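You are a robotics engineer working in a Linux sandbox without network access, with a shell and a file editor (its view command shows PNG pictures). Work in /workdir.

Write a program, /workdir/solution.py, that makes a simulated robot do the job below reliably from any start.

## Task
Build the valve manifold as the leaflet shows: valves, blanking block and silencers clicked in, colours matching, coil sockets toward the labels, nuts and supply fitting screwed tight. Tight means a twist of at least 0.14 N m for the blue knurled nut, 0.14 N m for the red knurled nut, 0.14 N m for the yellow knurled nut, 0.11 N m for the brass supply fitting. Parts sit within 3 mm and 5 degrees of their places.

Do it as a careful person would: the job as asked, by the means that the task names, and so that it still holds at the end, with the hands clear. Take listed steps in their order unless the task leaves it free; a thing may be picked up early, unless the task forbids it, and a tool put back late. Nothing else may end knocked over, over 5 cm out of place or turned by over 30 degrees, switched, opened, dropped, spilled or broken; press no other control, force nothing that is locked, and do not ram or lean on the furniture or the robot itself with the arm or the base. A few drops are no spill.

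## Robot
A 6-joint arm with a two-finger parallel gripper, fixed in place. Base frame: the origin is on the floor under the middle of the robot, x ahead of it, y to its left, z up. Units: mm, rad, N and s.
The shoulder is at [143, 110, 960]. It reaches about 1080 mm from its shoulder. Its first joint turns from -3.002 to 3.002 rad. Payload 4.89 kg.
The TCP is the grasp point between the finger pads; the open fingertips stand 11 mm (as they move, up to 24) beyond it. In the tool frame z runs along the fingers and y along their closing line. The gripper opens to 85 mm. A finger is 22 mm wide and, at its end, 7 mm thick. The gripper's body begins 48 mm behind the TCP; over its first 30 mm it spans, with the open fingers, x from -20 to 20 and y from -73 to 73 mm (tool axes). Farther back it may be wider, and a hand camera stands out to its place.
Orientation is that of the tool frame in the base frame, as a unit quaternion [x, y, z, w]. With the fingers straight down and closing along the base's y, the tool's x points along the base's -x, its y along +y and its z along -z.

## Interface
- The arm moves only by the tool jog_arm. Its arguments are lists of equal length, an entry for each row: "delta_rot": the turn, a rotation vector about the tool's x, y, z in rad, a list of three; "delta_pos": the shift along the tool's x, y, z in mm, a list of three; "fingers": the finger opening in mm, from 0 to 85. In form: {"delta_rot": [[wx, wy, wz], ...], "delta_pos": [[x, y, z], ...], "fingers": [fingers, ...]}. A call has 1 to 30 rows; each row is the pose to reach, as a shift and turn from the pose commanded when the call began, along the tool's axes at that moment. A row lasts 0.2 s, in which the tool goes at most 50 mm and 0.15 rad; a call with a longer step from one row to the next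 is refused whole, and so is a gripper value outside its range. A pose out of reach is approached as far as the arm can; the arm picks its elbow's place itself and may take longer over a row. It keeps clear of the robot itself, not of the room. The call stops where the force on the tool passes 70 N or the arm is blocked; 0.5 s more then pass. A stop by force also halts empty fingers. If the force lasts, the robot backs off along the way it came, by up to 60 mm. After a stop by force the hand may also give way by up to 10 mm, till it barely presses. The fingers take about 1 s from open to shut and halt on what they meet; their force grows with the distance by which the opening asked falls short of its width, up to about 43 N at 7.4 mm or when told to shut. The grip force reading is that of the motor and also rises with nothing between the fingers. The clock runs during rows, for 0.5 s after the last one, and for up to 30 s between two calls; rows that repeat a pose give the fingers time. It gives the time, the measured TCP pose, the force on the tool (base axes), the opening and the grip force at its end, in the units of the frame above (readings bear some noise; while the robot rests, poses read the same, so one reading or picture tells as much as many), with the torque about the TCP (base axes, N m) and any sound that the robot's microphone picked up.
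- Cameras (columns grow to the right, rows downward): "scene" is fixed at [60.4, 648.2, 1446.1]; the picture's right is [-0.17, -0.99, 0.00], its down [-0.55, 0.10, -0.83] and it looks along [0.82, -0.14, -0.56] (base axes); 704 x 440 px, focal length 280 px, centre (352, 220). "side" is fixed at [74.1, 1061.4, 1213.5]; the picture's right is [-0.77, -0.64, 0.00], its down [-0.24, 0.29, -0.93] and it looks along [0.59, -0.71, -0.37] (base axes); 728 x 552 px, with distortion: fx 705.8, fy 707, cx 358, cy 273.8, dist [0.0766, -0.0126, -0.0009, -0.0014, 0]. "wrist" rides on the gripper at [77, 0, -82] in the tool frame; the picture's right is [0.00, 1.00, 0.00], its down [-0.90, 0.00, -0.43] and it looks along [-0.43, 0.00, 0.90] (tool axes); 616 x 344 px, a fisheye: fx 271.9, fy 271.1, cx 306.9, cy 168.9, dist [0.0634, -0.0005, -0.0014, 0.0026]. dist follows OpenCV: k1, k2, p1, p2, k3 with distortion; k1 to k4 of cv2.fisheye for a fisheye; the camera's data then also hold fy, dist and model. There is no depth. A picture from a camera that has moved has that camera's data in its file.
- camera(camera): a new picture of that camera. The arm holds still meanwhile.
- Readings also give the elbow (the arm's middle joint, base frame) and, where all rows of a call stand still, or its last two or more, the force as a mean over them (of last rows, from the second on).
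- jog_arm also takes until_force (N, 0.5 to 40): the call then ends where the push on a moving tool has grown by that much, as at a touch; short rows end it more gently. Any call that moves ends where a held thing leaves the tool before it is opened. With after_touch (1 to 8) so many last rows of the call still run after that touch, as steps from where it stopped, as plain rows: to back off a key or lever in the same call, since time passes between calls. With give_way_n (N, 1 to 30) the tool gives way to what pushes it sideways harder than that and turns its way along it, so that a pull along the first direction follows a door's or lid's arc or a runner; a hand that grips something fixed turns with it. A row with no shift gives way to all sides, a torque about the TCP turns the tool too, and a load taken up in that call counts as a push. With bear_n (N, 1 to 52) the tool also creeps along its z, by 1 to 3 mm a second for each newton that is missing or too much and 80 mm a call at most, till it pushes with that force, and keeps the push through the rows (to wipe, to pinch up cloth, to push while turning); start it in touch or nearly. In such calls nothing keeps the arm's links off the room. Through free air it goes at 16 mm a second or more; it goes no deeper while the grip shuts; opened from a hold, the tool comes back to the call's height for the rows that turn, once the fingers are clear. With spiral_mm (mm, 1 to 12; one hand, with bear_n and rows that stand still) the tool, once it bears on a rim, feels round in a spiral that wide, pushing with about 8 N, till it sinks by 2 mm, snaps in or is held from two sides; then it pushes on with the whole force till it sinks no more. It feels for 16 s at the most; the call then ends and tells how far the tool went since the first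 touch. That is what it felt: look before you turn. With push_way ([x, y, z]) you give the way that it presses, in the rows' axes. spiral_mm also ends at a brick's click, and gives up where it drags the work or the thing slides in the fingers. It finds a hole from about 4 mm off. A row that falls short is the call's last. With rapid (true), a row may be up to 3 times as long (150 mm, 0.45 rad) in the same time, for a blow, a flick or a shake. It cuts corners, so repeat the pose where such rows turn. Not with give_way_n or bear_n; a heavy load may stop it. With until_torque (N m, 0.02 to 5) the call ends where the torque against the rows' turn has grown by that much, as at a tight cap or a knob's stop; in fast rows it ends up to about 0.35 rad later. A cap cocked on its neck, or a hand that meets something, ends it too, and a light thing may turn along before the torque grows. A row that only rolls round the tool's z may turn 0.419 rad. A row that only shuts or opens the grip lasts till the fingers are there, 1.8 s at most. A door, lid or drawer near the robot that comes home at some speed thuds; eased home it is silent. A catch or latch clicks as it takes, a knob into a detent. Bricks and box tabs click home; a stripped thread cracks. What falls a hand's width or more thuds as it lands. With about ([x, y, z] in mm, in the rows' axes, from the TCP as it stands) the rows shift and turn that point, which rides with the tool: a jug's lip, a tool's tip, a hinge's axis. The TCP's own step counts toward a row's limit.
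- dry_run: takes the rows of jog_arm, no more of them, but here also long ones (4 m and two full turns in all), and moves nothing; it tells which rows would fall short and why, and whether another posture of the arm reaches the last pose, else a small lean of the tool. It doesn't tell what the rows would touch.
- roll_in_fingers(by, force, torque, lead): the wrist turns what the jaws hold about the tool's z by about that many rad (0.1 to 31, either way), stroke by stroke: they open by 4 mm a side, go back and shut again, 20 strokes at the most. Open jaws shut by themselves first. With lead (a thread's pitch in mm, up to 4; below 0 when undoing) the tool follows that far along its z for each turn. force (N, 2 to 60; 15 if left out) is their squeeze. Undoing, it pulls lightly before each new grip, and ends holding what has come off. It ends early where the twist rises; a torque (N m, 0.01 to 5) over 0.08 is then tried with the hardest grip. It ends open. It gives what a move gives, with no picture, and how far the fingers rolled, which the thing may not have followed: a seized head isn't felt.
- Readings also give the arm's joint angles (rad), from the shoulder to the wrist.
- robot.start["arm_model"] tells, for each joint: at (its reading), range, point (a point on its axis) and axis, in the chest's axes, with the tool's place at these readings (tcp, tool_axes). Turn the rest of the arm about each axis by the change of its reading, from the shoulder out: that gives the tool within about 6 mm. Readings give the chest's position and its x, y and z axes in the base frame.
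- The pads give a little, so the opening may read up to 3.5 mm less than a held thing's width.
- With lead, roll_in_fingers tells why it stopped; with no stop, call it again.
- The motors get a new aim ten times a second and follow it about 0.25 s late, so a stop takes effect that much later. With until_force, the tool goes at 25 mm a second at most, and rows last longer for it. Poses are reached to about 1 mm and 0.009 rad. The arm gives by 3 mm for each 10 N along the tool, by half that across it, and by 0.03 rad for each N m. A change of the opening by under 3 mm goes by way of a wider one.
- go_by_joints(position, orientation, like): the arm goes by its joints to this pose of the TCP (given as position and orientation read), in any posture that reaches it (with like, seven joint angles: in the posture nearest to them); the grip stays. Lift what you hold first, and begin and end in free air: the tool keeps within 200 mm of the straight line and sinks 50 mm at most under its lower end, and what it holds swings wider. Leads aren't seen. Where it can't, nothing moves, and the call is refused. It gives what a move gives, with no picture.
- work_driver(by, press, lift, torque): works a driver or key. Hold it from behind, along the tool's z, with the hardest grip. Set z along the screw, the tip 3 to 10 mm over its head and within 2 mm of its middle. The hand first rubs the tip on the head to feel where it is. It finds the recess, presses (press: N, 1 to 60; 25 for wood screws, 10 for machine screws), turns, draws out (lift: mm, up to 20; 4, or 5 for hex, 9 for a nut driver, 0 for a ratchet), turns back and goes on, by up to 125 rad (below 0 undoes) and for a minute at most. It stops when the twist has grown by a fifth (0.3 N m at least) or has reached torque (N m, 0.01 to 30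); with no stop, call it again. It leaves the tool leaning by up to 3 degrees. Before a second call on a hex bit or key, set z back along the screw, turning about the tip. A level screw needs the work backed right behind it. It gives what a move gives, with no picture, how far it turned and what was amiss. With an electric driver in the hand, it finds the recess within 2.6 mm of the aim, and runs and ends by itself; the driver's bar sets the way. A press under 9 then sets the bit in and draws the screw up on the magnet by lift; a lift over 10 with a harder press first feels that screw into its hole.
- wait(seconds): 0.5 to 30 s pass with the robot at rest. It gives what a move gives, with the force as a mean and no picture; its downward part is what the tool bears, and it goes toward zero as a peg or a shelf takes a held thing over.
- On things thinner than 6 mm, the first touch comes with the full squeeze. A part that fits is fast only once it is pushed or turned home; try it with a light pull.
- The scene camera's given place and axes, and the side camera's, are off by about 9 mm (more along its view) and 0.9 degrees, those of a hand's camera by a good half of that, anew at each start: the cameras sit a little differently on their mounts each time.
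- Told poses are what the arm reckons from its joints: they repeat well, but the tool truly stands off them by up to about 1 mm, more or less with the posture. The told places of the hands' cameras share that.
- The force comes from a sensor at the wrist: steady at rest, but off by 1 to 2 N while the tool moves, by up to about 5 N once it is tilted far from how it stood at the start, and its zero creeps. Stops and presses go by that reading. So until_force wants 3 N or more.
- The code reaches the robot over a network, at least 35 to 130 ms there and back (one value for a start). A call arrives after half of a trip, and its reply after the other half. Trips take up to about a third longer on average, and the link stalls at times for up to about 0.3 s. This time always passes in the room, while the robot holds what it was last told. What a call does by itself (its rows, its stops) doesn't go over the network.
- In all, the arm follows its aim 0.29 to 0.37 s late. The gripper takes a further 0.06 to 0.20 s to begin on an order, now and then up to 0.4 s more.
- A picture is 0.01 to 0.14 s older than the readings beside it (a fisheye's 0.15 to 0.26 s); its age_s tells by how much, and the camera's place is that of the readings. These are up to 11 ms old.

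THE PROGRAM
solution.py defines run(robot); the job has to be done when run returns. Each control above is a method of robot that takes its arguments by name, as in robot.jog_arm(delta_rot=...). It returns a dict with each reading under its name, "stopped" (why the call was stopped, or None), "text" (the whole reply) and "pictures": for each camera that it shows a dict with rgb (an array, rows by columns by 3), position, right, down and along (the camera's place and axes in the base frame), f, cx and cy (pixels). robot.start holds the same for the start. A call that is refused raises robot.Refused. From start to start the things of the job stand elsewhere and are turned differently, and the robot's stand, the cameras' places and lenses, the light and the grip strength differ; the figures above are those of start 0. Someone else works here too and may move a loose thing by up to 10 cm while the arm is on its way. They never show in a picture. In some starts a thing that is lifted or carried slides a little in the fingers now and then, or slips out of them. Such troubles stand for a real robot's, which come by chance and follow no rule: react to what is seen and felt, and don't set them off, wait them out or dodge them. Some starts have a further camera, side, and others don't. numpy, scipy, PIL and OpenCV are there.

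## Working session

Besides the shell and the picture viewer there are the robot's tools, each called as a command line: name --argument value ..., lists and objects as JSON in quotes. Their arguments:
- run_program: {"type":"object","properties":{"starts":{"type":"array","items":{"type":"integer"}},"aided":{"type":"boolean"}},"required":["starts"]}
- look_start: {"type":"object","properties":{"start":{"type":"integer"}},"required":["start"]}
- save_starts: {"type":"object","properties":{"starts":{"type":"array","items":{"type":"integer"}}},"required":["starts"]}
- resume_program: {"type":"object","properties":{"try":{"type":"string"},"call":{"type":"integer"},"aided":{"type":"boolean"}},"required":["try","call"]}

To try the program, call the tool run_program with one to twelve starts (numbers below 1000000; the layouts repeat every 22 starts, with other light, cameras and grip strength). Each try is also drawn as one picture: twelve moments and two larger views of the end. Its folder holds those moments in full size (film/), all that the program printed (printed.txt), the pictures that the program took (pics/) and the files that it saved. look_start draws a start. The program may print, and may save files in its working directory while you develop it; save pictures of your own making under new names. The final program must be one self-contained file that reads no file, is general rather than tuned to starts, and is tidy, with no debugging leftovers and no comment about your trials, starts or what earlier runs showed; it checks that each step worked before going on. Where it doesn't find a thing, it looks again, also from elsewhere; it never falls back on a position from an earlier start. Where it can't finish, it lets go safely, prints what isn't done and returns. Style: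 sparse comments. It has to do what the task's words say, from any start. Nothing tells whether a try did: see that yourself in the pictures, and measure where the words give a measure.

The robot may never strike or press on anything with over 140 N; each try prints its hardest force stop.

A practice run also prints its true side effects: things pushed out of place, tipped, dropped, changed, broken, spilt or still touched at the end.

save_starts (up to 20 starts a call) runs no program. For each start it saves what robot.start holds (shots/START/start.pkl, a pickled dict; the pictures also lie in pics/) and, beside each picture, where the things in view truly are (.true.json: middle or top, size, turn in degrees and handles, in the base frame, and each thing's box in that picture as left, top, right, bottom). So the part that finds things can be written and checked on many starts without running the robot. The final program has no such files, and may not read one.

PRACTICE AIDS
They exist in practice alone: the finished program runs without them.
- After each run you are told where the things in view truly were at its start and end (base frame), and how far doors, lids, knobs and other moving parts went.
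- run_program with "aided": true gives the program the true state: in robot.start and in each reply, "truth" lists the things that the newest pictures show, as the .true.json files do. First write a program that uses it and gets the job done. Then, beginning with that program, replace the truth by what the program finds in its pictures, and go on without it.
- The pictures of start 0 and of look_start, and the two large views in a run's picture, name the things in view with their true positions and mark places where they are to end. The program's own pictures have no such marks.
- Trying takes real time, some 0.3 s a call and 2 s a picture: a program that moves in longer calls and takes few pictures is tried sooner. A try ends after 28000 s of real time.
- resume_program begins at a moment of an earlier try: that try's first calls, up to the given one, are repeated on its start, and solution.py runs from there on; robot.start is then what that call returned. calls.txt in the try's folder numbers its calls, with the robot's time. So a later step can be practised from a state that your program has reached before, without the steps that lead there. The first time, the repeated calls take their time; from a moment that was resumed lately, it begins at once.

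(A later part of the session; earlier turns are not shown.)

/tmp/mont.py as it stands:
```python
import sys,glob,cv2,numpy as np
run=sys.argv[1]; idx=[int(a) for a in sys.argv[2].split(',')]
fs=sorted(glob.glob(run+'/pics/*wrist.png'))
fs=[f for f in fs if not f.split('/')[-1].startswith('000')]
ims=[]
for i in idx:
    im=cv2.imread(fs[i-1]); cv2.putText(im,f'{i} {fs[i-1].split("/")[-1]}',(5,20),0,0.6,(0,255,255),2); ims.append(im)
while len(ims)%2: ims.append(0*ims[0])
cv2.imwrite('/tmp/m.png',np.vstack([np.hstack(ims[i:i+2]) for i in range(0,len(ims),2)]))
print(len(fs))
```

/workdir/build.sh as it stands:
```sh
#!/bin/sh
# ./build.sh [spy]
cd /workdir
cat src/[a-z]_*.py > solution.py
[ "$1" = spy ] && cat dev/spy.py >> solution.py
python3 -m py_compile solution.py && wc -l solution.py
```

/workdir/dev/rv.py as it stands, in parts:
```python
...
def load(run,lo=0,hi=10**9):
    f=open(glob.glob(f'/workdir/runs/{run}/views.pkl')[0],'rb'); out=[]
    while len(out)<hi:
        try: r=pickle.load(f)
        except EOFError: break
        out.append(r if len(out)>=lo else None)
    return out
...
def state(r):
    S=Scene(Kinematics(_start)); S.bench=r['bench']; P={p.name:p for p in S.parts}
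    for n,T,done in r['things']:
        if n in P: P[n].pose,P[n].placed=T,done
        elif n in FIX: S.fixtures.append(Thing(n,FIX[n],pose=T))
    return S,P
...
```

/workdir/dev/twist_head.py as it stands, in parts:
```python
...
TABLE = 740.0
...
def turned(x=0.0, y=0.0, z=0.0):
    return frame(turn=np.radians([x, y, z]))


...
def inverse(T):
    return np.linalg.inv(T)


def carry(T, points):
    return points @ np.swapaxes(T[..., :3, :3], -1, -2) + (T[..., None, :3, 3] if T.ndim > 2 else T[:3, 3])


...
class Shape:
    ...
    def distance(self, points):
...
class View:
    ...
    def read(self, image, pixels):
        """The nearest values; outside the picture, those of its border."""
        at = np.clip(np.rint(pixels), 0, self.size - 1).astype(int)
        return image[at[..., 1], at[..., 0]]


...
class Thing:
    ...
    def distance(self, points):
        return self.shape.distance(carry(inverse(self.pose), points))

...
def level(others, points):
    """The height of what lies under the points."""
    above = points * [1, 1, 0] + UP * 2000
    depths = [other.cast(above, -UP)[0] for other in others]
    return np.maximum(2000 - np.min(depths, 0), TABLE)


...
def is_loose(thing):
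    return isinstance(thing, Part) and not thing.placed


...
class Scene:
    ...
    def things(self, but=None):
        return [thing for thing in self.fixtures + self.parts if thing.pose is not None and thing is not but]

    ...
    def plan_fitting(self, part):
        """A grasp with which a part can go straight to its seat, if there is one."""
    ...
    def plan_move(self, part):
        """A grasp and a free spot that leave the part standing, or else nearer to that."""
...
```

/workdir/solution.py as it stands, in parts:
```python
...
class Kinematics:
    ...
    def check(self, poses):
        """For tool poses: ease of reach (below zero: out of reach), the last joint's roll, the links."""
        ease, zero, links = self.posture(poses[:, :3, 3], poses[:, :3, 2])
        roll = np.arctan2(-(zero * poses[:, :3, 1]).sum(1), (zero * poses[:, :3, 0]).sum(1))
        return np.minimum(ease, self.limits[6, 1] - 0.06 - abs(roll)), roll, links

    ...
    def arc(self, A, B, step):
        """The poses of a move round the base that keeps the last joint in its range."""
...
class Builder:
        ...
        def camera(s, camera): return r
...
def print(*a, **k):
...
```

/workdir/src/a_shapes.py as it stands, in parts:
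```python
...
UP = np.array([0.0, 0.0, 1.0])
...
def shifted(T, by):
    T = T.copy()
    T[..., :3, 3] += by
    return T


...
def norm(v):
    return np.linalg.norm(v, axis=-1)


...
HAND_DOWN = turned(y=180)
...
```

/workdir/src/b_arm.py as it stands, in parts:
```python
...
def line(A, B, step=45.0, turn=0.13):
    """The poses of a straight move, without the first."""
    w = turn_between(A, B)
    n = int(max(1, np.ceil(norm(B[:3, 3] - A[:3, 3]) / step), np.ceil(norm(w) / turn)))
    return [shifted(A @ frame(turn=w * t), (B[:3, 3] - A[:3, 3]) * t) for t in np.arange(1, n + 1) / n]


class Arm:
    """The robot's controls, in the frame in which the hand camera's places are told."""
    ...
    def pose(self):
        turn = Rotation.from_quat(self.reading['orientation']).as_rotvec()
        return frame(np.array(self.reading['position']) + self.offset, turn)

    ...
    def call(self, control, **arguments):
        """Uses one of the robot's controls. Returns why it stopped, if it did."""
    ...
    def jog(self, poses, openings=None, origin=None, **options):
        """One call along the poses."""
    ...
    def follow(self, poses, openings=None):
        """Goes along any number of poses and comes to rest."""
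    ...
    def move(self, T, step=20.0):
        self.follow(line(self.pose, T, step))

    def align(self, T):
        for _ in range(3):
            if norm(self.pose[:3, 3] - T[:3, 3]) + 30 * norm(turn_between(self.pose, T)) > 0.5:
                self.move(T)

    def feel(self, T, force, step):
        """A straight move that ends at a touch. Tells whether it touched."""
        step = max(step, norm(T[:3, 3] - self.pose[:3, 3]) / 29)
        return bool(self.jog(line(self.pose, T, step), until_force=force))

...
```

run_program --starts '[214,221]' --aided true

```text
start 214: the program ran to its end; ended at 1682 s after 457 calls; force stops 0; side effects: none; picture: runs/044_start214/film.png
truly, at the start (base frame, mm): black solenoid coil middle [635.0, -39.0, 754.0], turned 32.0 degrees; black solenoid coil middle [992.0, -199.0, 754.0], turned 116.0 degrees; black solenoid coil middle [880.0, -87.0, 758.0], turned 177.0 degrees; blue air valve middle [653.0, 289.0, 772.0], turned 20.0 degrees; blue knurled nut middle [923.0, 84.0, 746.0], turned 136.0 degrees; red air valve middle [914.0, 230.0, 775.0], turned -28.0 degrees; red knurled nut middle [642.0, 207.0, 746.0], turned -122.0 degrees; yellow air valve middle [634.0, 539.0, 772.0], turned -26.0 degrees; yellow knurled nut middle [720.0, 219.0, 746.0], turned 16.0 degrees; grey blanking block middle [644.0, 416.0, 749.0], turned 162.0 degrees; bronze silencer middle [671.0, 153.0, 761.0], turned 121.0 degrees; bronze silencer middle [729.0, 143.0, 761.0], turned -139.0 degrees; brass supply fitting middle [885.0, -150.0, 758.0], turned 124.0 degrees
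truly, at the end (base frame, mm): black solenoid coil middle [852.0, 209.0, 816.0], turned -89.0 degrees; black solenoid coil middle [852.0, 257.0, 816.0], turned -91.0 degrees; black solenoid coil middle [852.0, 161.0, 816.0], turned -91.0 degrees; blue air valve middle [845.0, 257.0, 808.0], turned -91.0 degrees; blue knurled nut middle [857.0, 257.0, 836.0], turned 132.0 degrees; red air valve middle [845.0, 209.0, 808.0], turned -89.0 degrees; red knurled nut middle [857.0, 209.0, 836.0], turned -179.0 degrees; yellow air valve middle [845.0, 161.0, 808.0], turned -91.0 degrees; yellow knurled nut middle [857.0, 161.0, 836.0], turned -7.0 degrees; grey blanking block middle [845.0, 113.0, 785.0], turned -90.0 degrees; bronze silencer middle [865.0, 63.0, 785.0], turned 121.0 degrees; bronze silencer middle [825.0, 63.0, 785.0], turned -142.0 degrees; brass supply fitting middle [845.0, 309.0, 783.0], turned 154.0 degrees; leaflet middle [1073.0, 76.0, 873.0], turned -84.0 degrees; cream coil tray middle [851.0, -109.0, 745.0], turned -82.0 degrees; white fitting block middle [705.0, -55.0, 749.0], turned -90.0 degrees
v66 Trying again: the part slipped out of the fingers.
v79 The manifold is built.

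start 221: the program ran to its end; ended at 1774 s after 482 calls; force stops 0; side effects: none; picture: runs/044_start221/film.png
truly, at the start (base frame, mm): black solenoid coil middle [567.0, -108.0, 754.0], turned -159.0 degrees; black solenoid coil middle [531.0, -42.0, 754.0], turned -147.0 degrees; black solenoid coil middle [883.0, -108.0, 754.0], turned 117.0 degrees; blue air valve middle [548.0, 518.0, 772.0], turned 137.0 degrees; blue knurled nut middle [838.0, 409.0, 746.0], turned -133.0 degrees; red air valve middle [643.0, 295.0, 772.0], turned -79.0 degrees; red knurled nut middle [836.0, 311.0, 746.0], turned -45.0 degrees; yellow air valve middle [636.0, 466.0, 772.0], turned -48.0 degrees; yellow knurled nut middle [573.0, 225.0, 746.0], turned 112.0 degrees; grey blanking block middle [719.0, 688.0, 753.0], turned -106.0 degrees; bronze silencer middle [884.0, 51.0, 761.0], turned -169.0 degrees; bronze silencer middle [531.0, 182.0, 761.0], turned -30.0 degrees; brass supply fitting middle [538.0, 438.0, 754.0], turned -127.0 degrees; white fitting block middle [605.0, 95.0, 749.0], turned -90.0 degrees; cream coil tray middle [740.0, 45.0, 745.0], turned -90.0 degrees
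truly, at the end (base frame, mm): black solenoid coil middle [752.0, 359.0, 816.0], turned -91.0 degrees; black solenoid coil middle [752.0, 311.0, 816.0], turned -91.0 degrees; black solenoid coil middle [752.0, 407.0, 816.0], turned -91.0 degrees; blue air valve middle [745.0, 407.0, 808.0], turned -91.0 degrees; blue knurled nut middle [757.0, 407.0, 836.0], turned -157.0 degrees; red air valve middle [745.0, 359.0, 808.0], turned -90.0 degrees; red knurled nut middle [757.0, 359.0, 836.0], turned -64.0 degrees; yellow air valve middle [745.0, 311.0, 808.0], turned -90.0 degrees; yellow knurled nut middle [757.0, 311.0, 836.0], turned 134.0 degrees; grey blanking block middle [745.0, 263.0, 785.0], turned -90.0 degrees; bronze silencer middle [765.0, 213.0, 785.0], turned -168.0 degrees; bronze silencer middle [725.0, 213.0, 785.0], turned -48.0 degrees; brass supply fitting middle [745.0, 459.0, 783.0], turned -128.0 degrees; leaflet middle [996.0, 304.0, 873.0], turned -86.0 degrees; cream coil tray middle [740.0, 45.0, 745.0], turned -90.0 degrees; white fitting block middle [605.0, 95.0, 749.0], turned -90.0 degrees
v42 Trying again: the front silencer did not go in.
v69 Trying again: the part slipped out of the fingers.
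v78 The manifold is built.
```

```bash
cd /workdir; grep -n -A22 "red nut:" runs/044_start214/log.txt | cut -c1-200 | head -40; echo ......; grep -n -B14 -A3 "did not go in" runs/044_start221/log.txt | cut -c1-260; cat runs/043_start214/pics/393_wrist.json | head -c 700; ls runs/043_start214/pics | sed -n '1,8p'
```

```text
155:[v65 t1078] red nut: [642.9 207.6 748.2] yaw 12.8 tilt 0.0 TRUE-est [-0.9 -0.6 -0.1] yaw -122.0 tilt 0 cpu 4.5
156-   fit ('tilt 0', ([-0.,  0., 29.]), 22.0, 36.0, ([857., 210., 830.]), 'tilt 0', []) cpu 1.0
157-   is_unmoved red nut 1.0
158-   took [642.9 207.6 748.2] yaw 12.8 tilt 0.0 TRUE-est [-0.9 -0.6 -0.1] yaw -122.0 tilt 0 21.3
159-      insert jog_arm  [804.3 212.4 866.1] 18.4  [0.5, -0.1, -0.5] stopped in row 16: the held thing left the tool; the commanded pose is 
160-Trying again: the part slipped out of the fingers.
161-      recover wait  [803.2 212.9 866.8] 18.4  [0.4, -0.1, 0.1]  
162:[v70 t1132] red nut: [771.  234.8 748.2] yaw 0.0 tilt 0.0 TRUE-est [-1.  -0.8 -0.1] yaw -160.0 tilt 0 cpu 9.7
163-   fit ('tilt 0', ([-0.,  0., 29.]), 22.0, 36.0, ([857., 210., 830.]), 'tilt 0', []) cpu 0.3
164-   is_unmoved red nut 1.0
165-   took [770.7 234.7 748.2] yaw 0.0 tilt 0.0 TRUE-est [-0.7 -0.7 -0.1] yaw -160.0 tilt 0 21.6
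166-      insert jog_arm  [857.9 209.9 882.2] 21.6  [-0.1, 0.1, 0.3]  
167-      insert jog_arm  [856.8 209.8 872.6] 21.6  [0.3, 0.0, -0.2]  
168-      insert jog_arm  [857.8 210.8 871.8] 21.6  [0.5, 0.1, 0.0]  
169-      insert jog_arm  [857.5 209.8 872.4] 21.6  [0.4, -0.2, 0.0]  
170-      insert jog_arm  [857.5 209.8 872.4] 21.6  [0.4, 0.0, -0.3]  
171-      insert jog_arm {'until_force': 5} [857.5 209.9 866.3] 21.6  [-0.1, 0.0, 0.9] stopped in row 7: the force on the tool changed by as much as was aske 
172-      tighten roll_in_fingers  [857.9 211.1 862.5] 32.7 18.326 [0.2, 0.0, 0.4]  pop
173-      tighten roll_in_fingers  [857.9 210.  859.6] 32.7 15.708 [0.0, 0.1, 0.2]  
174-      tighten roll_in_fingers  [857.8 210.1 859.5] 32.7 3.526 [0.0, 0.1, 0.2] the twist at the wrist rose to the torque asked for 
175-      tighten roll_in_fingers  [858.  210.3 859.8] 32.7 0.367 [-0.1, -0.3, 0.7] the twist at the wrist rose to the torque asked for 
176-      press_home jog_arm {'until_force': 12} [857.6 210.3 866.2] 0.0  [-0.2, 0.3, 1.5] stopped in row 13: the force on the tool changed by as much as was ask snap
177-   on_guide red nut -1.1
178-[v74 t1367] yellow nut: [719.8 217.8 748.2] yaw -58.1 tilt 0.0 TRUE-est [-0.8 -0.8 -0.1] yaw 17.0 tilt 0 cpu 4.0
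179-   fit ('tilt 0', ([-0., -0., 29.]), 22.0, 36.0, ([857., 162., 830.]), 'tilt 0', []) cpu 0.9
180-   is_unmoved yellow nut 1.0
181-   took [719.9 217.8 748.2] yaw -58.1 tilt 0.0 TRUE-est [-0.9 -0.8 -0.1] yaw 17.0 tilt 0 21.3
182-      insert jog_arm  [857.1 160.2 881.9] 21.3  [0.0, 0.7, 0.0]  
183-      insert jog_arm  [856.8 162.3 872.2] 21.3  [0.6, -0.1, 0.4]  
184-      insert jog_arm  [856.8 162.3 872.2] 21.3  [0.6, 0.2, 0.6]  
......
83-[v41 t540] front silencer: [529.4 182.1 768.8] yaw -155.2 tilt 0.0 TRUE-est [ 1.6 -0.1 -0. ] yaw -30.0 tilt 0 cpu 4.3
84-   fit ('tilt 0', ([ 0., -0., 48.]), 15.0, 29.0, ([723., 213., 764.]), 'tilt 0', []) cpu 0.3
85-   is_unmoved front silencer 1.0
86-   took [529.4 182.1 768.8] yaw -155.2 tilt 0.0 TRUE-est [ 1.6 -0.1 -0. ] yaw -30.0 tilt 0 14.7
87-      insert jog_arm  [723.5 213.1 836.6] 14.7  [-0.5, -0.1, 0.2]  
88-      insert jog_arm  [725.3 211.8 833.4] 14.7  [2.3, 0.1, 10.4]  
89-      insert jog_arm  [724.1 212.5 828.2] 14.7  [2.4, -0.3, 11.1]  
90-      insert jog_arm  [723.7 212.3 827.4] 14.7  [2.6, -0.1, 11.3]  
91-      insert jog_arm  [723.3 212.8 827.3] 14.7  [1.8, -0.4, 11.3]  
92-      insert jog_arm {'until_force': 5} [722.8 212.9 826.7] 14.7  [0.4, -0.9, 1.1] stopped in row 5: the force on the tool changed by as much as was aske 
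93-      insert jog_arm {'spiral_mm': 3} [717.5 213.6 817.4] 14.7  [0.4, 0.0, 1.9] stopped in row 3: it sank and bears again, or is held from two sides; the commanded pose is now the measured one 
94-      insert jog_arm {'until_force': 6} [717.6 213.6 817.5] 14.7  [0.4, 0.0, 1.2] stopped in row 4: the force on the tool changed by as much as was aske 
95-      insert jog_arm {'until_force': 16} [720.1 213.7 816.2] 14.7  [1.0, 0.3, 1.3] stopped in row 10: the force on the tool changed by as much as was ask 
96-      insert jog_arm {'until_force': 4} [718.5 213.5 824.1] 14.7  [0.4, 0.0, -0.2]  
97:Trying again: the front silencer did not go in.
98-      put_down jog_arm  [603.2 319.6 801.6] 14.7  [0.2, -0.2, 0.1]  
99-      put_down jog_arm {'until_force': 4} [603.1 319.4 791.5] 14.7  [-0.2, -0.5, 0.2]  
100-      put_down jog_arm {'until_force': 4} [603.4 319.6 787.2] 14.7  [0.1, 0.0, 1.1] stopped in row 11: the force on the tool changed by as much as was ask 
{"position": [567.4, 190.1, 869.0], "right": [-0.2174, 0.9761, -0.0006], "down": [0.8816, 0.1967, 0.429], "along": [0.4189, 0.0928, -0.9033], "f": 271.9, "cx": 306.9, "cy": 168.9, "fy": 271.1, "dist": [0.0634, -0.0005, -0.0014, 0.0026], "model": "fisheye", "age_s": 0.227}000_scene.json
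000_scene.png
000_side.json
000_side.png
000_wrist.json
000_wrist.png
003_wrist.json
003_wrist.png
```

```bash
cd /workdir && cat src/a_shapes.py src/b_arm.py > solution.py && cat >> solution.py <<'E'


def run(robot):
    arm = Arm(robot)
    arm.opening = 13.5
    def show(tag):
        r = arm.reading
        print(tag, r['position'], r['grip_width'], r['ft_force'], r['stopped'], r.get('heard'))
    def truth():
        for t in robot.camera(camera='wrist').get('truth') or []:
            if 'red' in t['name']:
                print('   ', t['name'], t['centre'], t['yaw'], t['tilt'])
    show('start'); print(robot.start['text'][:600]); truth()
    arm.jog([arm.pose] * 3, bear_n=10, spiral_mm=3, push_way=(-arm.pose[2, :3]).tolist()); show('spiral'); print(arm.reading['text'][:900]); truth()
    arm.feel(shifted(arm.pose, -UP * 12), 6, 1.3); show('press'); truth()
    arm.feel(shifted(arm.pose, 8 * UP), 4, 0.5); show('lift'); truth()
E
```

```text
(no output)
```

resume_program --try "043_start214" --call 362 --aided true

```text
start 214: the program ran to its end; ended at 1219 s after 7 calls; force stops 0; side effects: red coil nut is still touched; picture: runs/045_start214/film.png
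truly, at the start (base frame, mm): black solenoid coil middle [635.0, -39.0, 754.0], turned 32.0 degrees; black solenoid coil middle [992.0, -199.0, 754.0], turned 116.0 degrees; black solenoid coil middle [880.0, -87.0, 758.0], turned 177.0 degrees; blue air valve middle [653.0, 289.0, 772.0], turned 20.0 degrees; blue knurled nut middle [923.0, 84.0, 746.0], turned 136.0 degrees; red air valve middle [914.0, 230.0, 775.0], turned -28.0 degrees; red knurled nut middle [642.0, 207.0, 746.0], turned -122.0 degrees; yellow air valve middle [634.0, 539.0, 772.0], turned -26.0 degrees; yellow knurled nut middle [720.0, 219.0, 746.0], turned 16.0 degrees; grey blanking block middle [644.0, 416.0, 749.0], turned 162.0 degrees; bronze silencer middle [671.0, 153.0, 761.0], turned 121.0 degrees; bronze silencer middle [729.0, 143.0, 761.0], turned -139.0 degrees; brass supply fitting middle [885.0, -150.0, 758.0], turned 124.0 degrees
truly, at the end (base frame, mm): black solenoid coil middle [854.0, 210.0, 825.0], turned -89.0 degrees; black solenoid coil middle [852.0, 257.0, 816.0], turned -91.0 degrees; black solenoid coil middle [852.0, 161.0, 816.0], turned -90.0 degrees; blue air valve middle [845.0, 257.0, 808.0], turned -91.0 degrees; blue knurled nut middle [857.0, 257.0, 836.0], turned 130.0 degrees; red air valve middle [846.0, 209.0, 817.0], turned -90.0 degrees; red knurled nut middle [860.0, 209.0, 852.0], turned -134.0 degrees; yellow air valve middle [845.0, 161.0, 808.0], turned -90.0 degrees; yellow knurled nut middle [720.0, 219.0, 746.0], turned 16.0 degrees; grey blanking block middle [845.0, 113.0, 785.0], turned -90.0 degrees; bronze silencer middle [825.0, 63.0, 785.0], turned 123.0 degrees; bronze silencer middle [865.0, 63.0, 785.0], turned -139.0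 degrees; brass supply fitting middle [845.0, 309.0, 783.0], turned 159.0 degrees; leaflet middle [1073.0, 76.0, 873.0], turned -84.0 degrees; black valve tray middle [800.0, 465.0, 745.0], turned -90.0 degrees; white fitting block middle [705.0, -55.0, 749.0], turned -90.0 degrees
start [856.0, 209.4, 868.5] 21.3 [0.2, 0.1, 0.9] stopped in row 4: the force on the tool changed by as much as was asked; the commanded pose now lies on the row's line, as far along as the tool got None
time_s: 1195.3
position: [856.0, 209.4, 868.5]
orientation: [-0.001, 1.0, 0.0, 0.001]
ft_force: [0.2, 0.1, 0.9]
ft_torque: [-0.04, -0.03, -0.03]
grip_width: 21.3
finger_force: 21.7
joint angles: [0.094, 0.911, 0.0, 0.946, 1.857, 1.571, 0.091]
elbow: [393.2, 38.1, 1221.1]
joints allow a turn about the tool's z of: [2.967, -3.142]
chest position: [0.1, 0.0, 959.9]
chest axes: [[1.0, 0.0, 0.0], [0.0, 1.0, 0.0], [0.0, 0.0, 1.0]]
stopped in row 4: the force on the tool changed by as much as was asked; the commanded pose now lies on the row's line, as far along as the tool got
    red air valve [845.0, 209.0, 808.0] -90.0 0
    red knurled nut [857.0, 209.0, 844.0] -135.0 0
spiral [857.5, 209.6, 865.0] 21.3 [-2.7, 0.8, 7.8] None pop
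time_s: 1212.8
position: [857.5, 209.6, 865.0]
orientation: [-0.016, 1.0, -0.001, 0.001]
ft_force: [-2.7, 0.8, 7.8]
mean force: [0.03, 0.32, 7.87]
ft_torque: [-0.02, 0.07, -0.03]
grip_width: 21.3
finger_force: 21.3
joint angles: [0.094, 0.918, 0.0, 0.939, 1.861, 1.573, 0.063]
elbow: [396.0, 38.9, 1218.1]
joints allow a turn about the tool's z of: [2.967, -3.142]
the tool went since the first touch: [1.7, 0.2, -3.4]
chest position: [-0.1, 0.0, 959.9]
chest axes: [[1.0, 0.0, 0.0003], [0.0, 1.0, 0.0], [-0.0003, 0.0, 1.0]]
heard: pop
    red air valve [846.0, 209.0, 809.0] -90.0 2
    red knurled nut [859.0, 209.0, 844.0] -133.0 2
press [858.0, 209.9, 863.3] 21.3 [0.3, 0.0, -0.2] stopped in row 6: the force on the tool changed by as much as was asked; the commanded pose now lies on the row's line, as far along as the tool got None
    red air valve [846.0, 209.0, 809.0] -90.0 2
    red knurled nut [859.0, 209.0, 844.0] -134.0 2
lift [858.0, 209.7, 870.8] 21.3 [0.4, -0.1, -1.9] None None
    red air valve [846.0, 209.0, 817.0] -90.0 2
    red knurled nut [860.0, 209.0, 852.0] -134.0 2
```

```bash
cd /workdir && ./build.sh >/dev/null; cat dev/t47.py | head -50; cat dev/lib.py | head -30; grep -B3 "until_force': 5}" runs/044_start221/log.txt | grep "insert jog_arm  " | awk 'NR%3==0' | cut -c1-100; nproc
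```

```text
import glob,re,pickle,numpy as np
np.set_printoptions(legacy='1.25',suppress=True,precision=0)
n=0
for f in sorted(glob.glob('/workdir/runs/0[234]*/log.txt')):
    L=open(f).read().split('\n'); run=f.split('/')[-2]
    if not any('built' in l or 'Not done' in l for l in L): continue
    n+=1
    if not any('slipped' in l for l in L): continue
    try:
        g=open(f.replace('log.txt','views.pkl'),'rb')
        for _ in range(14): r=pickle.load(g)
    except Exception: continue
    Bi=np.linalg.inv(r['bench']); loc=lambda s:(Bi@np.r_[np.array(s.replace(',',' ').split(),float),1])[:3]
    for i,l in enumerate(L):
        if 'slipped' in l:
            a=next((x for x in L[i::-1] if 'took' in x),None); b=next((x for x in L[i:] if x.startswith('[v')),None)
            pl=next((x for x in L[i::-1] if re.match(r'\s+(fit|move) \(',x)),'')
            try: print(run,b.split('] ')[1].split(':')[0],pl.split()[0],'from',loc(re.search(r'\[(.*?)\]',a)[1]),'landed',loc(re.search(r': \[(.*?)\]',b)[1]),re.search(r'tilt (\S+)',b)[1])
            except Exception as e: print(run,'?',b and b[:80])
print(n,'runs')
import pickle,json,glob,time,sys,os
sys.path.insert(0,'/workdir')
from mont import mont
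exec(''.join(open(f).read() for f in sorted(glob.glob('/workdir/src/[a-z]_*.py'))))
SURVEYS={int(f.split('start')[1].split('/')[0]):f for f in sorted(glob.glob('/workdir/runs/*/survey.pkl'))}
def truths(d):
    seen={}
    for s in d['shots']:
        for t in s['truth']: seen[(t['name'],tuple(t['centre']))]=t
    return list(seen.values())
def yaw_of(T): return np.degrees(np.arctan2(T[1,0],T[0,0]))
      insert jog_arm  [742.8 458.4 817.2] 21.6  [0.3, -0.1, -0.3]  
      insert jog_arm  [743.9 406.8 816.9] 23.9  [0.0, -0.2, -1.0]  
      insert jog_arm  [729.4 358.8 818. ] 23.9  [2.5, 1.1, 2.0]  
      insert jog_arm  [728.7 311.  818.1] 23.9  [0.3, -0.6, -1.3]  
      insert jog_arm  [729.7 261.9 816.3] 23.9  [0.0, -0.2, -0.1]  
      insert jog_arm  [763.9 212.6 827.8] 14.7  [0.4, -0.1, 0.0]  
      insert jog_arm  [723.3 212.8 827.3] 14.7  [1.8, -0.4, 11.3]  
      insert jog_arm  [702.2 218.8 820.5] 14.7  [0.7, 0.2, 0.9]  
      insert jog_arm  [755.8 407.  877.6] 23.9  [0.3, -0.1, -0.7]  
      insert jog_arm  [755.2 358.6 878.4] 23.9  [-0.1, -0.1, -0.7]  
      insert jog_arm  [756.2 309.5 879.8] 23.9  [0.1, -0.3, -0.7]  
      insert jog_arm  [754.5 406.8 873.9] 22.1  [0.2, -0.2, -0.2]  
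      insert jog_arm  [754.7 359.  872.4] 22.1  [0.6, -0.8, 0.0]  
      insert jog_arm  [755.6 311.1 872.5] 22.1  [0.1, -0.5, -0.2]  
2
```

```bash
cd /workdir && export OMP_NUM_THREADS=1 OPENBLAS_NUM_THREADS=1 && cat > dev/t48.py <<'E'
# parts resting against fixtures: how often is there no grasp?
exec(open('/workdir/dev/rv.py').read())
rng=np.random.default_rng(int(sys.argv[1])); N=int(sys.argv[2])
R=load('044_start221',41,42)[-1]
res=collections.Counter(); t0=time.time()
def sample(S,p,rest):
    obst=[t for t in S.things(p) if t.name!='bench' and not is_loose(t)]
    while True:
        at=carry(S.bench,np.array([rng.uniform(-420,450),rng.uniform(-200,150),0]))
        z=level(S.things(p),at)
        if z>TABLE+5: continue
        T=shifted(turned(z=rng.uniform(0,360))@rest,[at[0],at[1],z])
        pts=carry(T,p.shape.edge); pts=pts[pts[:,2]>z+1.5]
        if np.ptp(level(S.things(p),pts[::7]))>1 and not p.shape.round: continue
        d=min(t.shape.distance(carry(inverse(t.pose),shifted(np.eye(4),0)[:3,3]+pts)).min() for t in obst)
        near=min((t.distance(pts[pts[:,2]>z+3.5]).min(),t.name) for t in obst)
        if 0<d and near[0]<2: return T,near[1]
for name,k in (('front silencer',1),('red nut',0),('red nut',1),('supply fitting',1),('coil for the red valve',1),('coil for the red valve',4),('red valve',4),('blanking block',0)):
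    for n in range(N):
        S,P=state(R)
        for q in S.parts:
            if not q.placed: q.pose=None
        p=P[name]; p.placed=False; p.pose=None
        p.pose,by=sample(S,p,p.rests[k])
        try:
            ok=bool(S.plan_fitting(p) or S.plan_move(p))
        except Failed: ok=False
        res[name,k,ok]+=1
        if not ok: print(name,k,by,carry(inverse(S.bench),p.middle).round(),(inverse(S.bench)@p.pose)[:3,2].round(2),flush=True)
print(dict(res),time.time()-t0)
E
timeout 500 python dev/t48.py 1 10 > /tmp/a1.txt 2>&1 & timeout 500 python dev/t48.py 2 10 > /tmp/a2.txt 2>&1; wait; cat /tmp/a1.txt /tmp/a2.txt
```

```text
front silencer 1 manifold [-116.   64.    8.] [0.92 0.4  0.  ]
front silencer 1 leaflet [-183.  145.    8.] [-0.77  0.64  0.  ]
front silencer 1 black tray [-316. -124.   12.] [-0.76  0.65  0.  ]
red nut 0 black tray [-391.   55.   12.] [0. 0. 1.]
supply fitting 1 manifold [-98. -64.  11.] [-0.58  0.82  0.  ]
supply fitting 1 white block [ 145. -146.   11.] [-0.66  0.76  0.  ]
{('front silencer', 1, False): 3, ('front silencer', 1, True): 7, ('red nut', 0, True): 9, ('red nut', 0, False): 1, ('red nut', 1, True): 10, ('supply fitting', 1, True): 8, ('supply fitting', 1, False): 2, ('coil for the red valve', 1, True): 10, ('coil for the red valve', 4, True): 10, ('red valve', 4, True): 10, ('blanking block', 0, True): 10} 152.30078125
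front silencer 1 black tray [-192.  -96.    8.] [ 0.39 -0.92  0.  ]
front silencer 1 cream tray [357. -94.   8.] [ 0.94 -0.34  0.  ]
red nut 0 black tray [-354. -121.   12.] [0. 0. 1.]
red nut 1 black tray [-391.   24.   15.] [-0.73  0.68  0.  ]
{('front silencer', 1, False): 2, ('front silencer', 1, True): 8, ('red nut', 0, True): 9, ('red nut', 0, False): 1, ('red nut', 1, True): 9, ('red nut', 1, False): 1, ('supply fitting', 1, True): 10, ('coil for the red valve', 1, True): 10, ('coil for the red valve', 4, True): 10, ('red valve', 4, True): 10, ('blanking block', 0, True): 10} 168.12933325767517
```

```bash
cd /workdir && tail -3 runs/043_start221/calls.txt && cat src/a_shapes.py src/b_arm.py > solution.py && cat >> solution.py <<'E'


def run(robot):
    arm = Arm(robot)
    def show(tag):
        r = arm.reading
        print(tag, r['position'], r['grip_width'], r['ft_force'], (r['stopped'] or '')[:50], r.get('heard'))
    def truth(key, near):
        ts = [t for t in robot.camera(camera='wrist').get('truth') or [] if key in t['name']]
        t = min(ts, key=lambda t: norm(np.array(t['centre']) - near))
        print('   ', t['name'], t['centre'], t['yaw'], t['tilt'])
        return np.array(t['centre'])
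    def drag(key, at, top, way, off, force):
        T = shifted(turned(z=np.degrees(np.arctan2(way[1], way[0]))) @ HAND_DOWN, np.r_[at[:2] + off, top + 24 + 10])
        high = shifted(T, 70 * UP)
        arm.follow(line(arm.pose, high, 30), [0])
        arm.move(T); arm.align(T)
        arm.feel(shifted(T, -16 * UP), 3, 1); show('touch')
        arm.jog(line(arm.pose, shifted(arm.pose, np.r_[way, 0]), 1.5), bear_n=force); show('drag')
        arm.move(shifted(arm.pose, 10 * UP), 2)
        arm.move(shifted(arm.pose, 70 * UP))
        arm.call('wait', seconds=2)
        return truth(key, at)
    at = np.array([658., 148, 748])
    at = drag('silencer', at, 756, [0, 22], [8, -3], 4)
    at = drag('silencer', at, 756, [-15, 0], [8, 0], 4)
    at = np.array([573., 225, 746])
    at = drag('yellow knurled', at, 752, [20, 0], [0, 0], 4)
    at = drag('yellow knurled', at, 752, [0, 20], [0, 0], 8)
E
```

```text
235 923.9 s camera
236 938.5 s jog_arm
237 940.9 s jog_arm
```

resume_program --try "043_start221" --call 237 --aided true

```text
start 221: the program ran to its end; ended at 1022 s after 43 calls; force stops 0; side effects: none; picture: runs/046_start221/film.png
truly, at the start (base frame, mm): black solenoid coil middle [567.0, -108.0, 754.0], turned -159.0 degrees; black solenoid coil middle [531.0, -42.0, 754.0], turned -147.0 degrees; black solenoid coil middle [883.0, -108.0, 754.0], turned 117.0 degrees; blue air valve middle [548.0, 518.0, 772.0], turned 137.0 degrees; blue knurled nut middle [838.0, 409.0, 746.0], turned -133.0 degrees; red air valve middle [643.0, 295.0, 772.0], turned -79.0 degrees; red knurled nut middle [836.0, 311.0, 746.0], turned -45.0 degrees; yellow air valve middle [636.0, 466.0, 772.0], turned -48.0 degrees; yellow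 knurled nut middle [573.0, 225.0, 746.0], turned 112.0 degrees; grey blanking block middle [719.0, 688.0, 753.0], turned -106.0 degrees; bronze silencer middle [884.0, 51.0, 761.0], turned -169.0 degrees; bronze silencer middle [531.0, 182.0, 761.0], turned -30.0 degrees; brass supply fitting middle [538.0, 438.0, 754.0], turned -127.0 degrees; white fitting block middle [605.0, 95.0, 749.0], turned -90.0 degrees; cream coil tray middle [740.0, 45.0, 745.0], turned -90.0 degrees
truly, at the end (base frame, mm): black solenoid coil middle [567.0, -108.0, 754.0], turned -159.0 degrees; black solenoid coil middle [531.0, -42.0, 754.0], turned -147.0 degrees; black solenoid coil middle [883.0, -108.0, 754.0], turned 117.0 degrees; blue air valve middle [745.0, 407.0, 808.0], turned -90.0 degrees; blue knurled nut middle [838.0, 409.0, 746.0], turned -133.0 degrees; red air valve middle [745.0, 359.0, 808.0], turned -90.0 degrees; red knurled nut middle [836.0, 311.0, 746.0], turned -45.0 degrees; yellow air valve middle [745.0, 311.0, 808.0], turned -90.0 degrees; yellow knurled nut middle [592.0, 245.0, 746.0], turned 112.0 degrees; grey blanking block middle [745.0, 263.0, 785.0], turned -90.0 degrees; bronze silencer middle [765.0, 213.0, 785.0], turned -165.0 degrees; bronze silencer middle [658.0, 148.0, 748.0], turned 98.0 degrees; brass supply fitting middle [745.0, 459.0, 783.0], turned -132.0 degrees; white fitting block middle [605.0, 95.0, 749.0], turned -90.0 degrees; cream coil tray middle [740.0, 45.0, 745.0], turned -90.0 degrees; leaflet middle [996.0, 304.0, 873.0], turned -86.0 degrees
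touch [668.4, 152.6, 901.8] 0.0 [0.4, -0.4, -0.1]  None
drag [668.0, 160.0, 892.7] 0.0 [0.4, -0.3, 0.0]  None
    bronze silencer [658.0, 148.0, 748.0] 98.0 91
touch [666.6, 144.7, 843.2] 0.0 [0.3, -0.4, 0.7]  None
drag [652.1, 144.1, 829.1] 0.0 [0.7, -0.4, 0.3]  None
    bronze silencer [658.0, 148.0, 748.0] 98.0 91
touch [573.2, 225.2, 775.7] 0.0 [0.4, -0.4, 0.4] stopped in row 14: the force on the tool changed b None
drag [592.9, 225.4, 775.7] 0.0 [-1.0, -0.5, 3.4]  None
    yellow knurled nut [593.0, 225.0, 746.0] 112.0 0
touch [592.9, 225.1, 775.7] 0.0 [-0.2, -0.3, 0.6] stopped in row 13: the force on the tool changed b None
drag [593.0, 243.4, 775.6] 0.0 [0.9, -3.9, 7.0]  None
    yellow knurled nut [592.0, 245.0, 746.0] 112.0 0
```

```bash
cd /workdir && python - <<'E'
s=open('solution.py').read()
s=s.replace("""        T = shifted(turned(z=np.degrees(np.arctan2(way[1], way[0]))) @ HAND_DOWN, np.r_[at[:2] + off, top + 24 + 10])
        high = shifted(T, 70 * UP)
        arm.follow(line(arm.pose, high, 30), [0])
""","""        Ts = np.array([shifted(turned(z=a + np.degrees(np.arctan2(way[1], way[0]))) @ HAND_DOWN, np.r_[at[:2] + off, top + 24 + 10]) for a in (0, 180)])
        T = Ts[abs(arm.kinematics.check(Ts)[1]).argmin()]
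        high = shifted(T, 100 * UP)
        arm.follow(arm.kinematics.arc(arm.pose, high, 40), [0])
""")
i=s.index("    at = np.array([573., 225, 746])")
s=s[:i]+"""    at = drag('silencer', at, 756, [0, 30], [8, 0], 4)
    at = drag('silencer', at, 756, [20, 20], [8, 0], 4)
"""
open('solution.py','w').write(s)
E
```

```text
(no output)
```

resume_program --try "043_start221" --call 237 --aided true

```text
start 221: the program ran to its end; ended at 1036 s after 42 calls; force stops 0; side effects: none; picture: runs/047_start221/film.png
truly, at the start (base frame, mm): black solenoid coil middle [567.0, -108.0, 754.0], turned -159.0 degrees; black solenoid coil middle [531.0, -42.0, 754.0], turned -147.0 degrees; black solenoid coil middle [883.0, -108.0, 754.0], turned 117.0 degrees; blue air valve middle [548.0, 518.0, 772.0], turned 137.0 degrees; blue knurled nut middle [838.0, 409.0, 746.0], turned -133.0 degrees; red air valve middle [643.0, 295.0, 772.0], turned -79.0 degrees; red knurled nut middle [836.0, 311.0, 746.0], turned -45.0 degrees; yellow air valve middle [636.0, 466.0, 772.0], turned -48.0 degrees; yellow knurled nut middle [573.0, 225.0, 746.0], turned 112.0 degrees; grey blanking block middle [719.0, 688.0, 753.0], turned -106.0 degrees; bronze silencer middle [884.0, 51.0, 761.0], turned -169.0 degrees; bronze silencer middle [531.0, 182.0, 761.0], turned -30.0 degrees; brass supply fitting middle [538.0, 438.0, 754.0], turned -127.0 degrees; white fitting block middle [605.0, 95.0, 749.0], turned -90.0 degrees; cream coil tray middle [740.0, 45.0, 745.0], turned -90.0 degrees
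truly, at the end (base frame, mm): black solenoid coil middle [567.0, -108.0, 754.0], turned -159.0 degrees; black solenoid coil middle [531.0, -42.0, 754.0], turned -147.0 degrees; black solenoid coil middle [883.0, -108.0, 754.0], turned 117.0 degrees; blue air valve middle [745.0, 407.0, 808.0], turned -90.0 degrees; blue knurled nut middle [838.0, 409.0, 746.0], turned -133.0 degrees; red air valve middle [745.0, 359.0, 808.0], turned -90.0 degrees; red knurled nut middle [836.0, 311.0, 746.0], turned -45.0 degrees; yellow air valve middle [745.0, 311.0, 808.0], turned -90.0 degrees; yellow knurled nut middle [573.0, 225.0, 746.0], turned 112.0 degrees; grey blanking block middle [745.0, 263.0, 785.0], turned -90.0 degrees; bronze silencer middle [765.0, 213.0, 785.0], turned -165.0 degrees; bronze silencer middle [664.0, 184.0, 748.0], turned 89.0 degrees; brass supply fitting middle [745.0, 459.0, 783.0], turned -132.0 degrees; white fitting block middle [604.0, 95.0, 749.0], turned -89.0 degrees; cream coil tray middle [740.0, 45.0, 745.0], turned -90.0 degrees; leaflet middle [996.0, 304.0, 873.0], turned -86.0 degrees
touch [666.0, 145.7, 778.7] 0.0 [0.7, -0.6, 0.4] stopped in row 14: the force on the tool changed b None
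drag [666.2, 166.2, 778.7] 0.0 [-0.6, -0.4, 3.3]  None
    bronze silencer [659.0, 158.0, 748.0] -88.0 91
touch [667.0, 158.2, 778.5] 0.0 [0.6, -0.6, 0.4] stopped in row 14: the force on the tool changed b None
drag [653.5, 157.9, 778.4] 0.0 [2.8, -0.2, 4.4]  None
    bronze silencer [645.0, 157.0, 748.0] -90.0 91
touch [653.3, 157.3, 778.6] 0.0 [0.3, -1.0, 0.5] stopped in row 14: the force on the tool changed b None
drag [653.3, 186.7, 777.7] 0.0 [0.7, -0.3, 1.3]  None
    bronze silencer [645.0, 172.0, 748.0] -84.0 91
touch [653.3, 172.2, 778.7] 0.0 [0.3, -0.6, 1.0] stopped in row 14: the force on the tool changed b None
drag [672.4, 192.0, 778.4] 0.0 [-0.7, -0.3, 4.4]  None
    bronze silencer [664.0, 184.0, 748.0] 89.0 91
```

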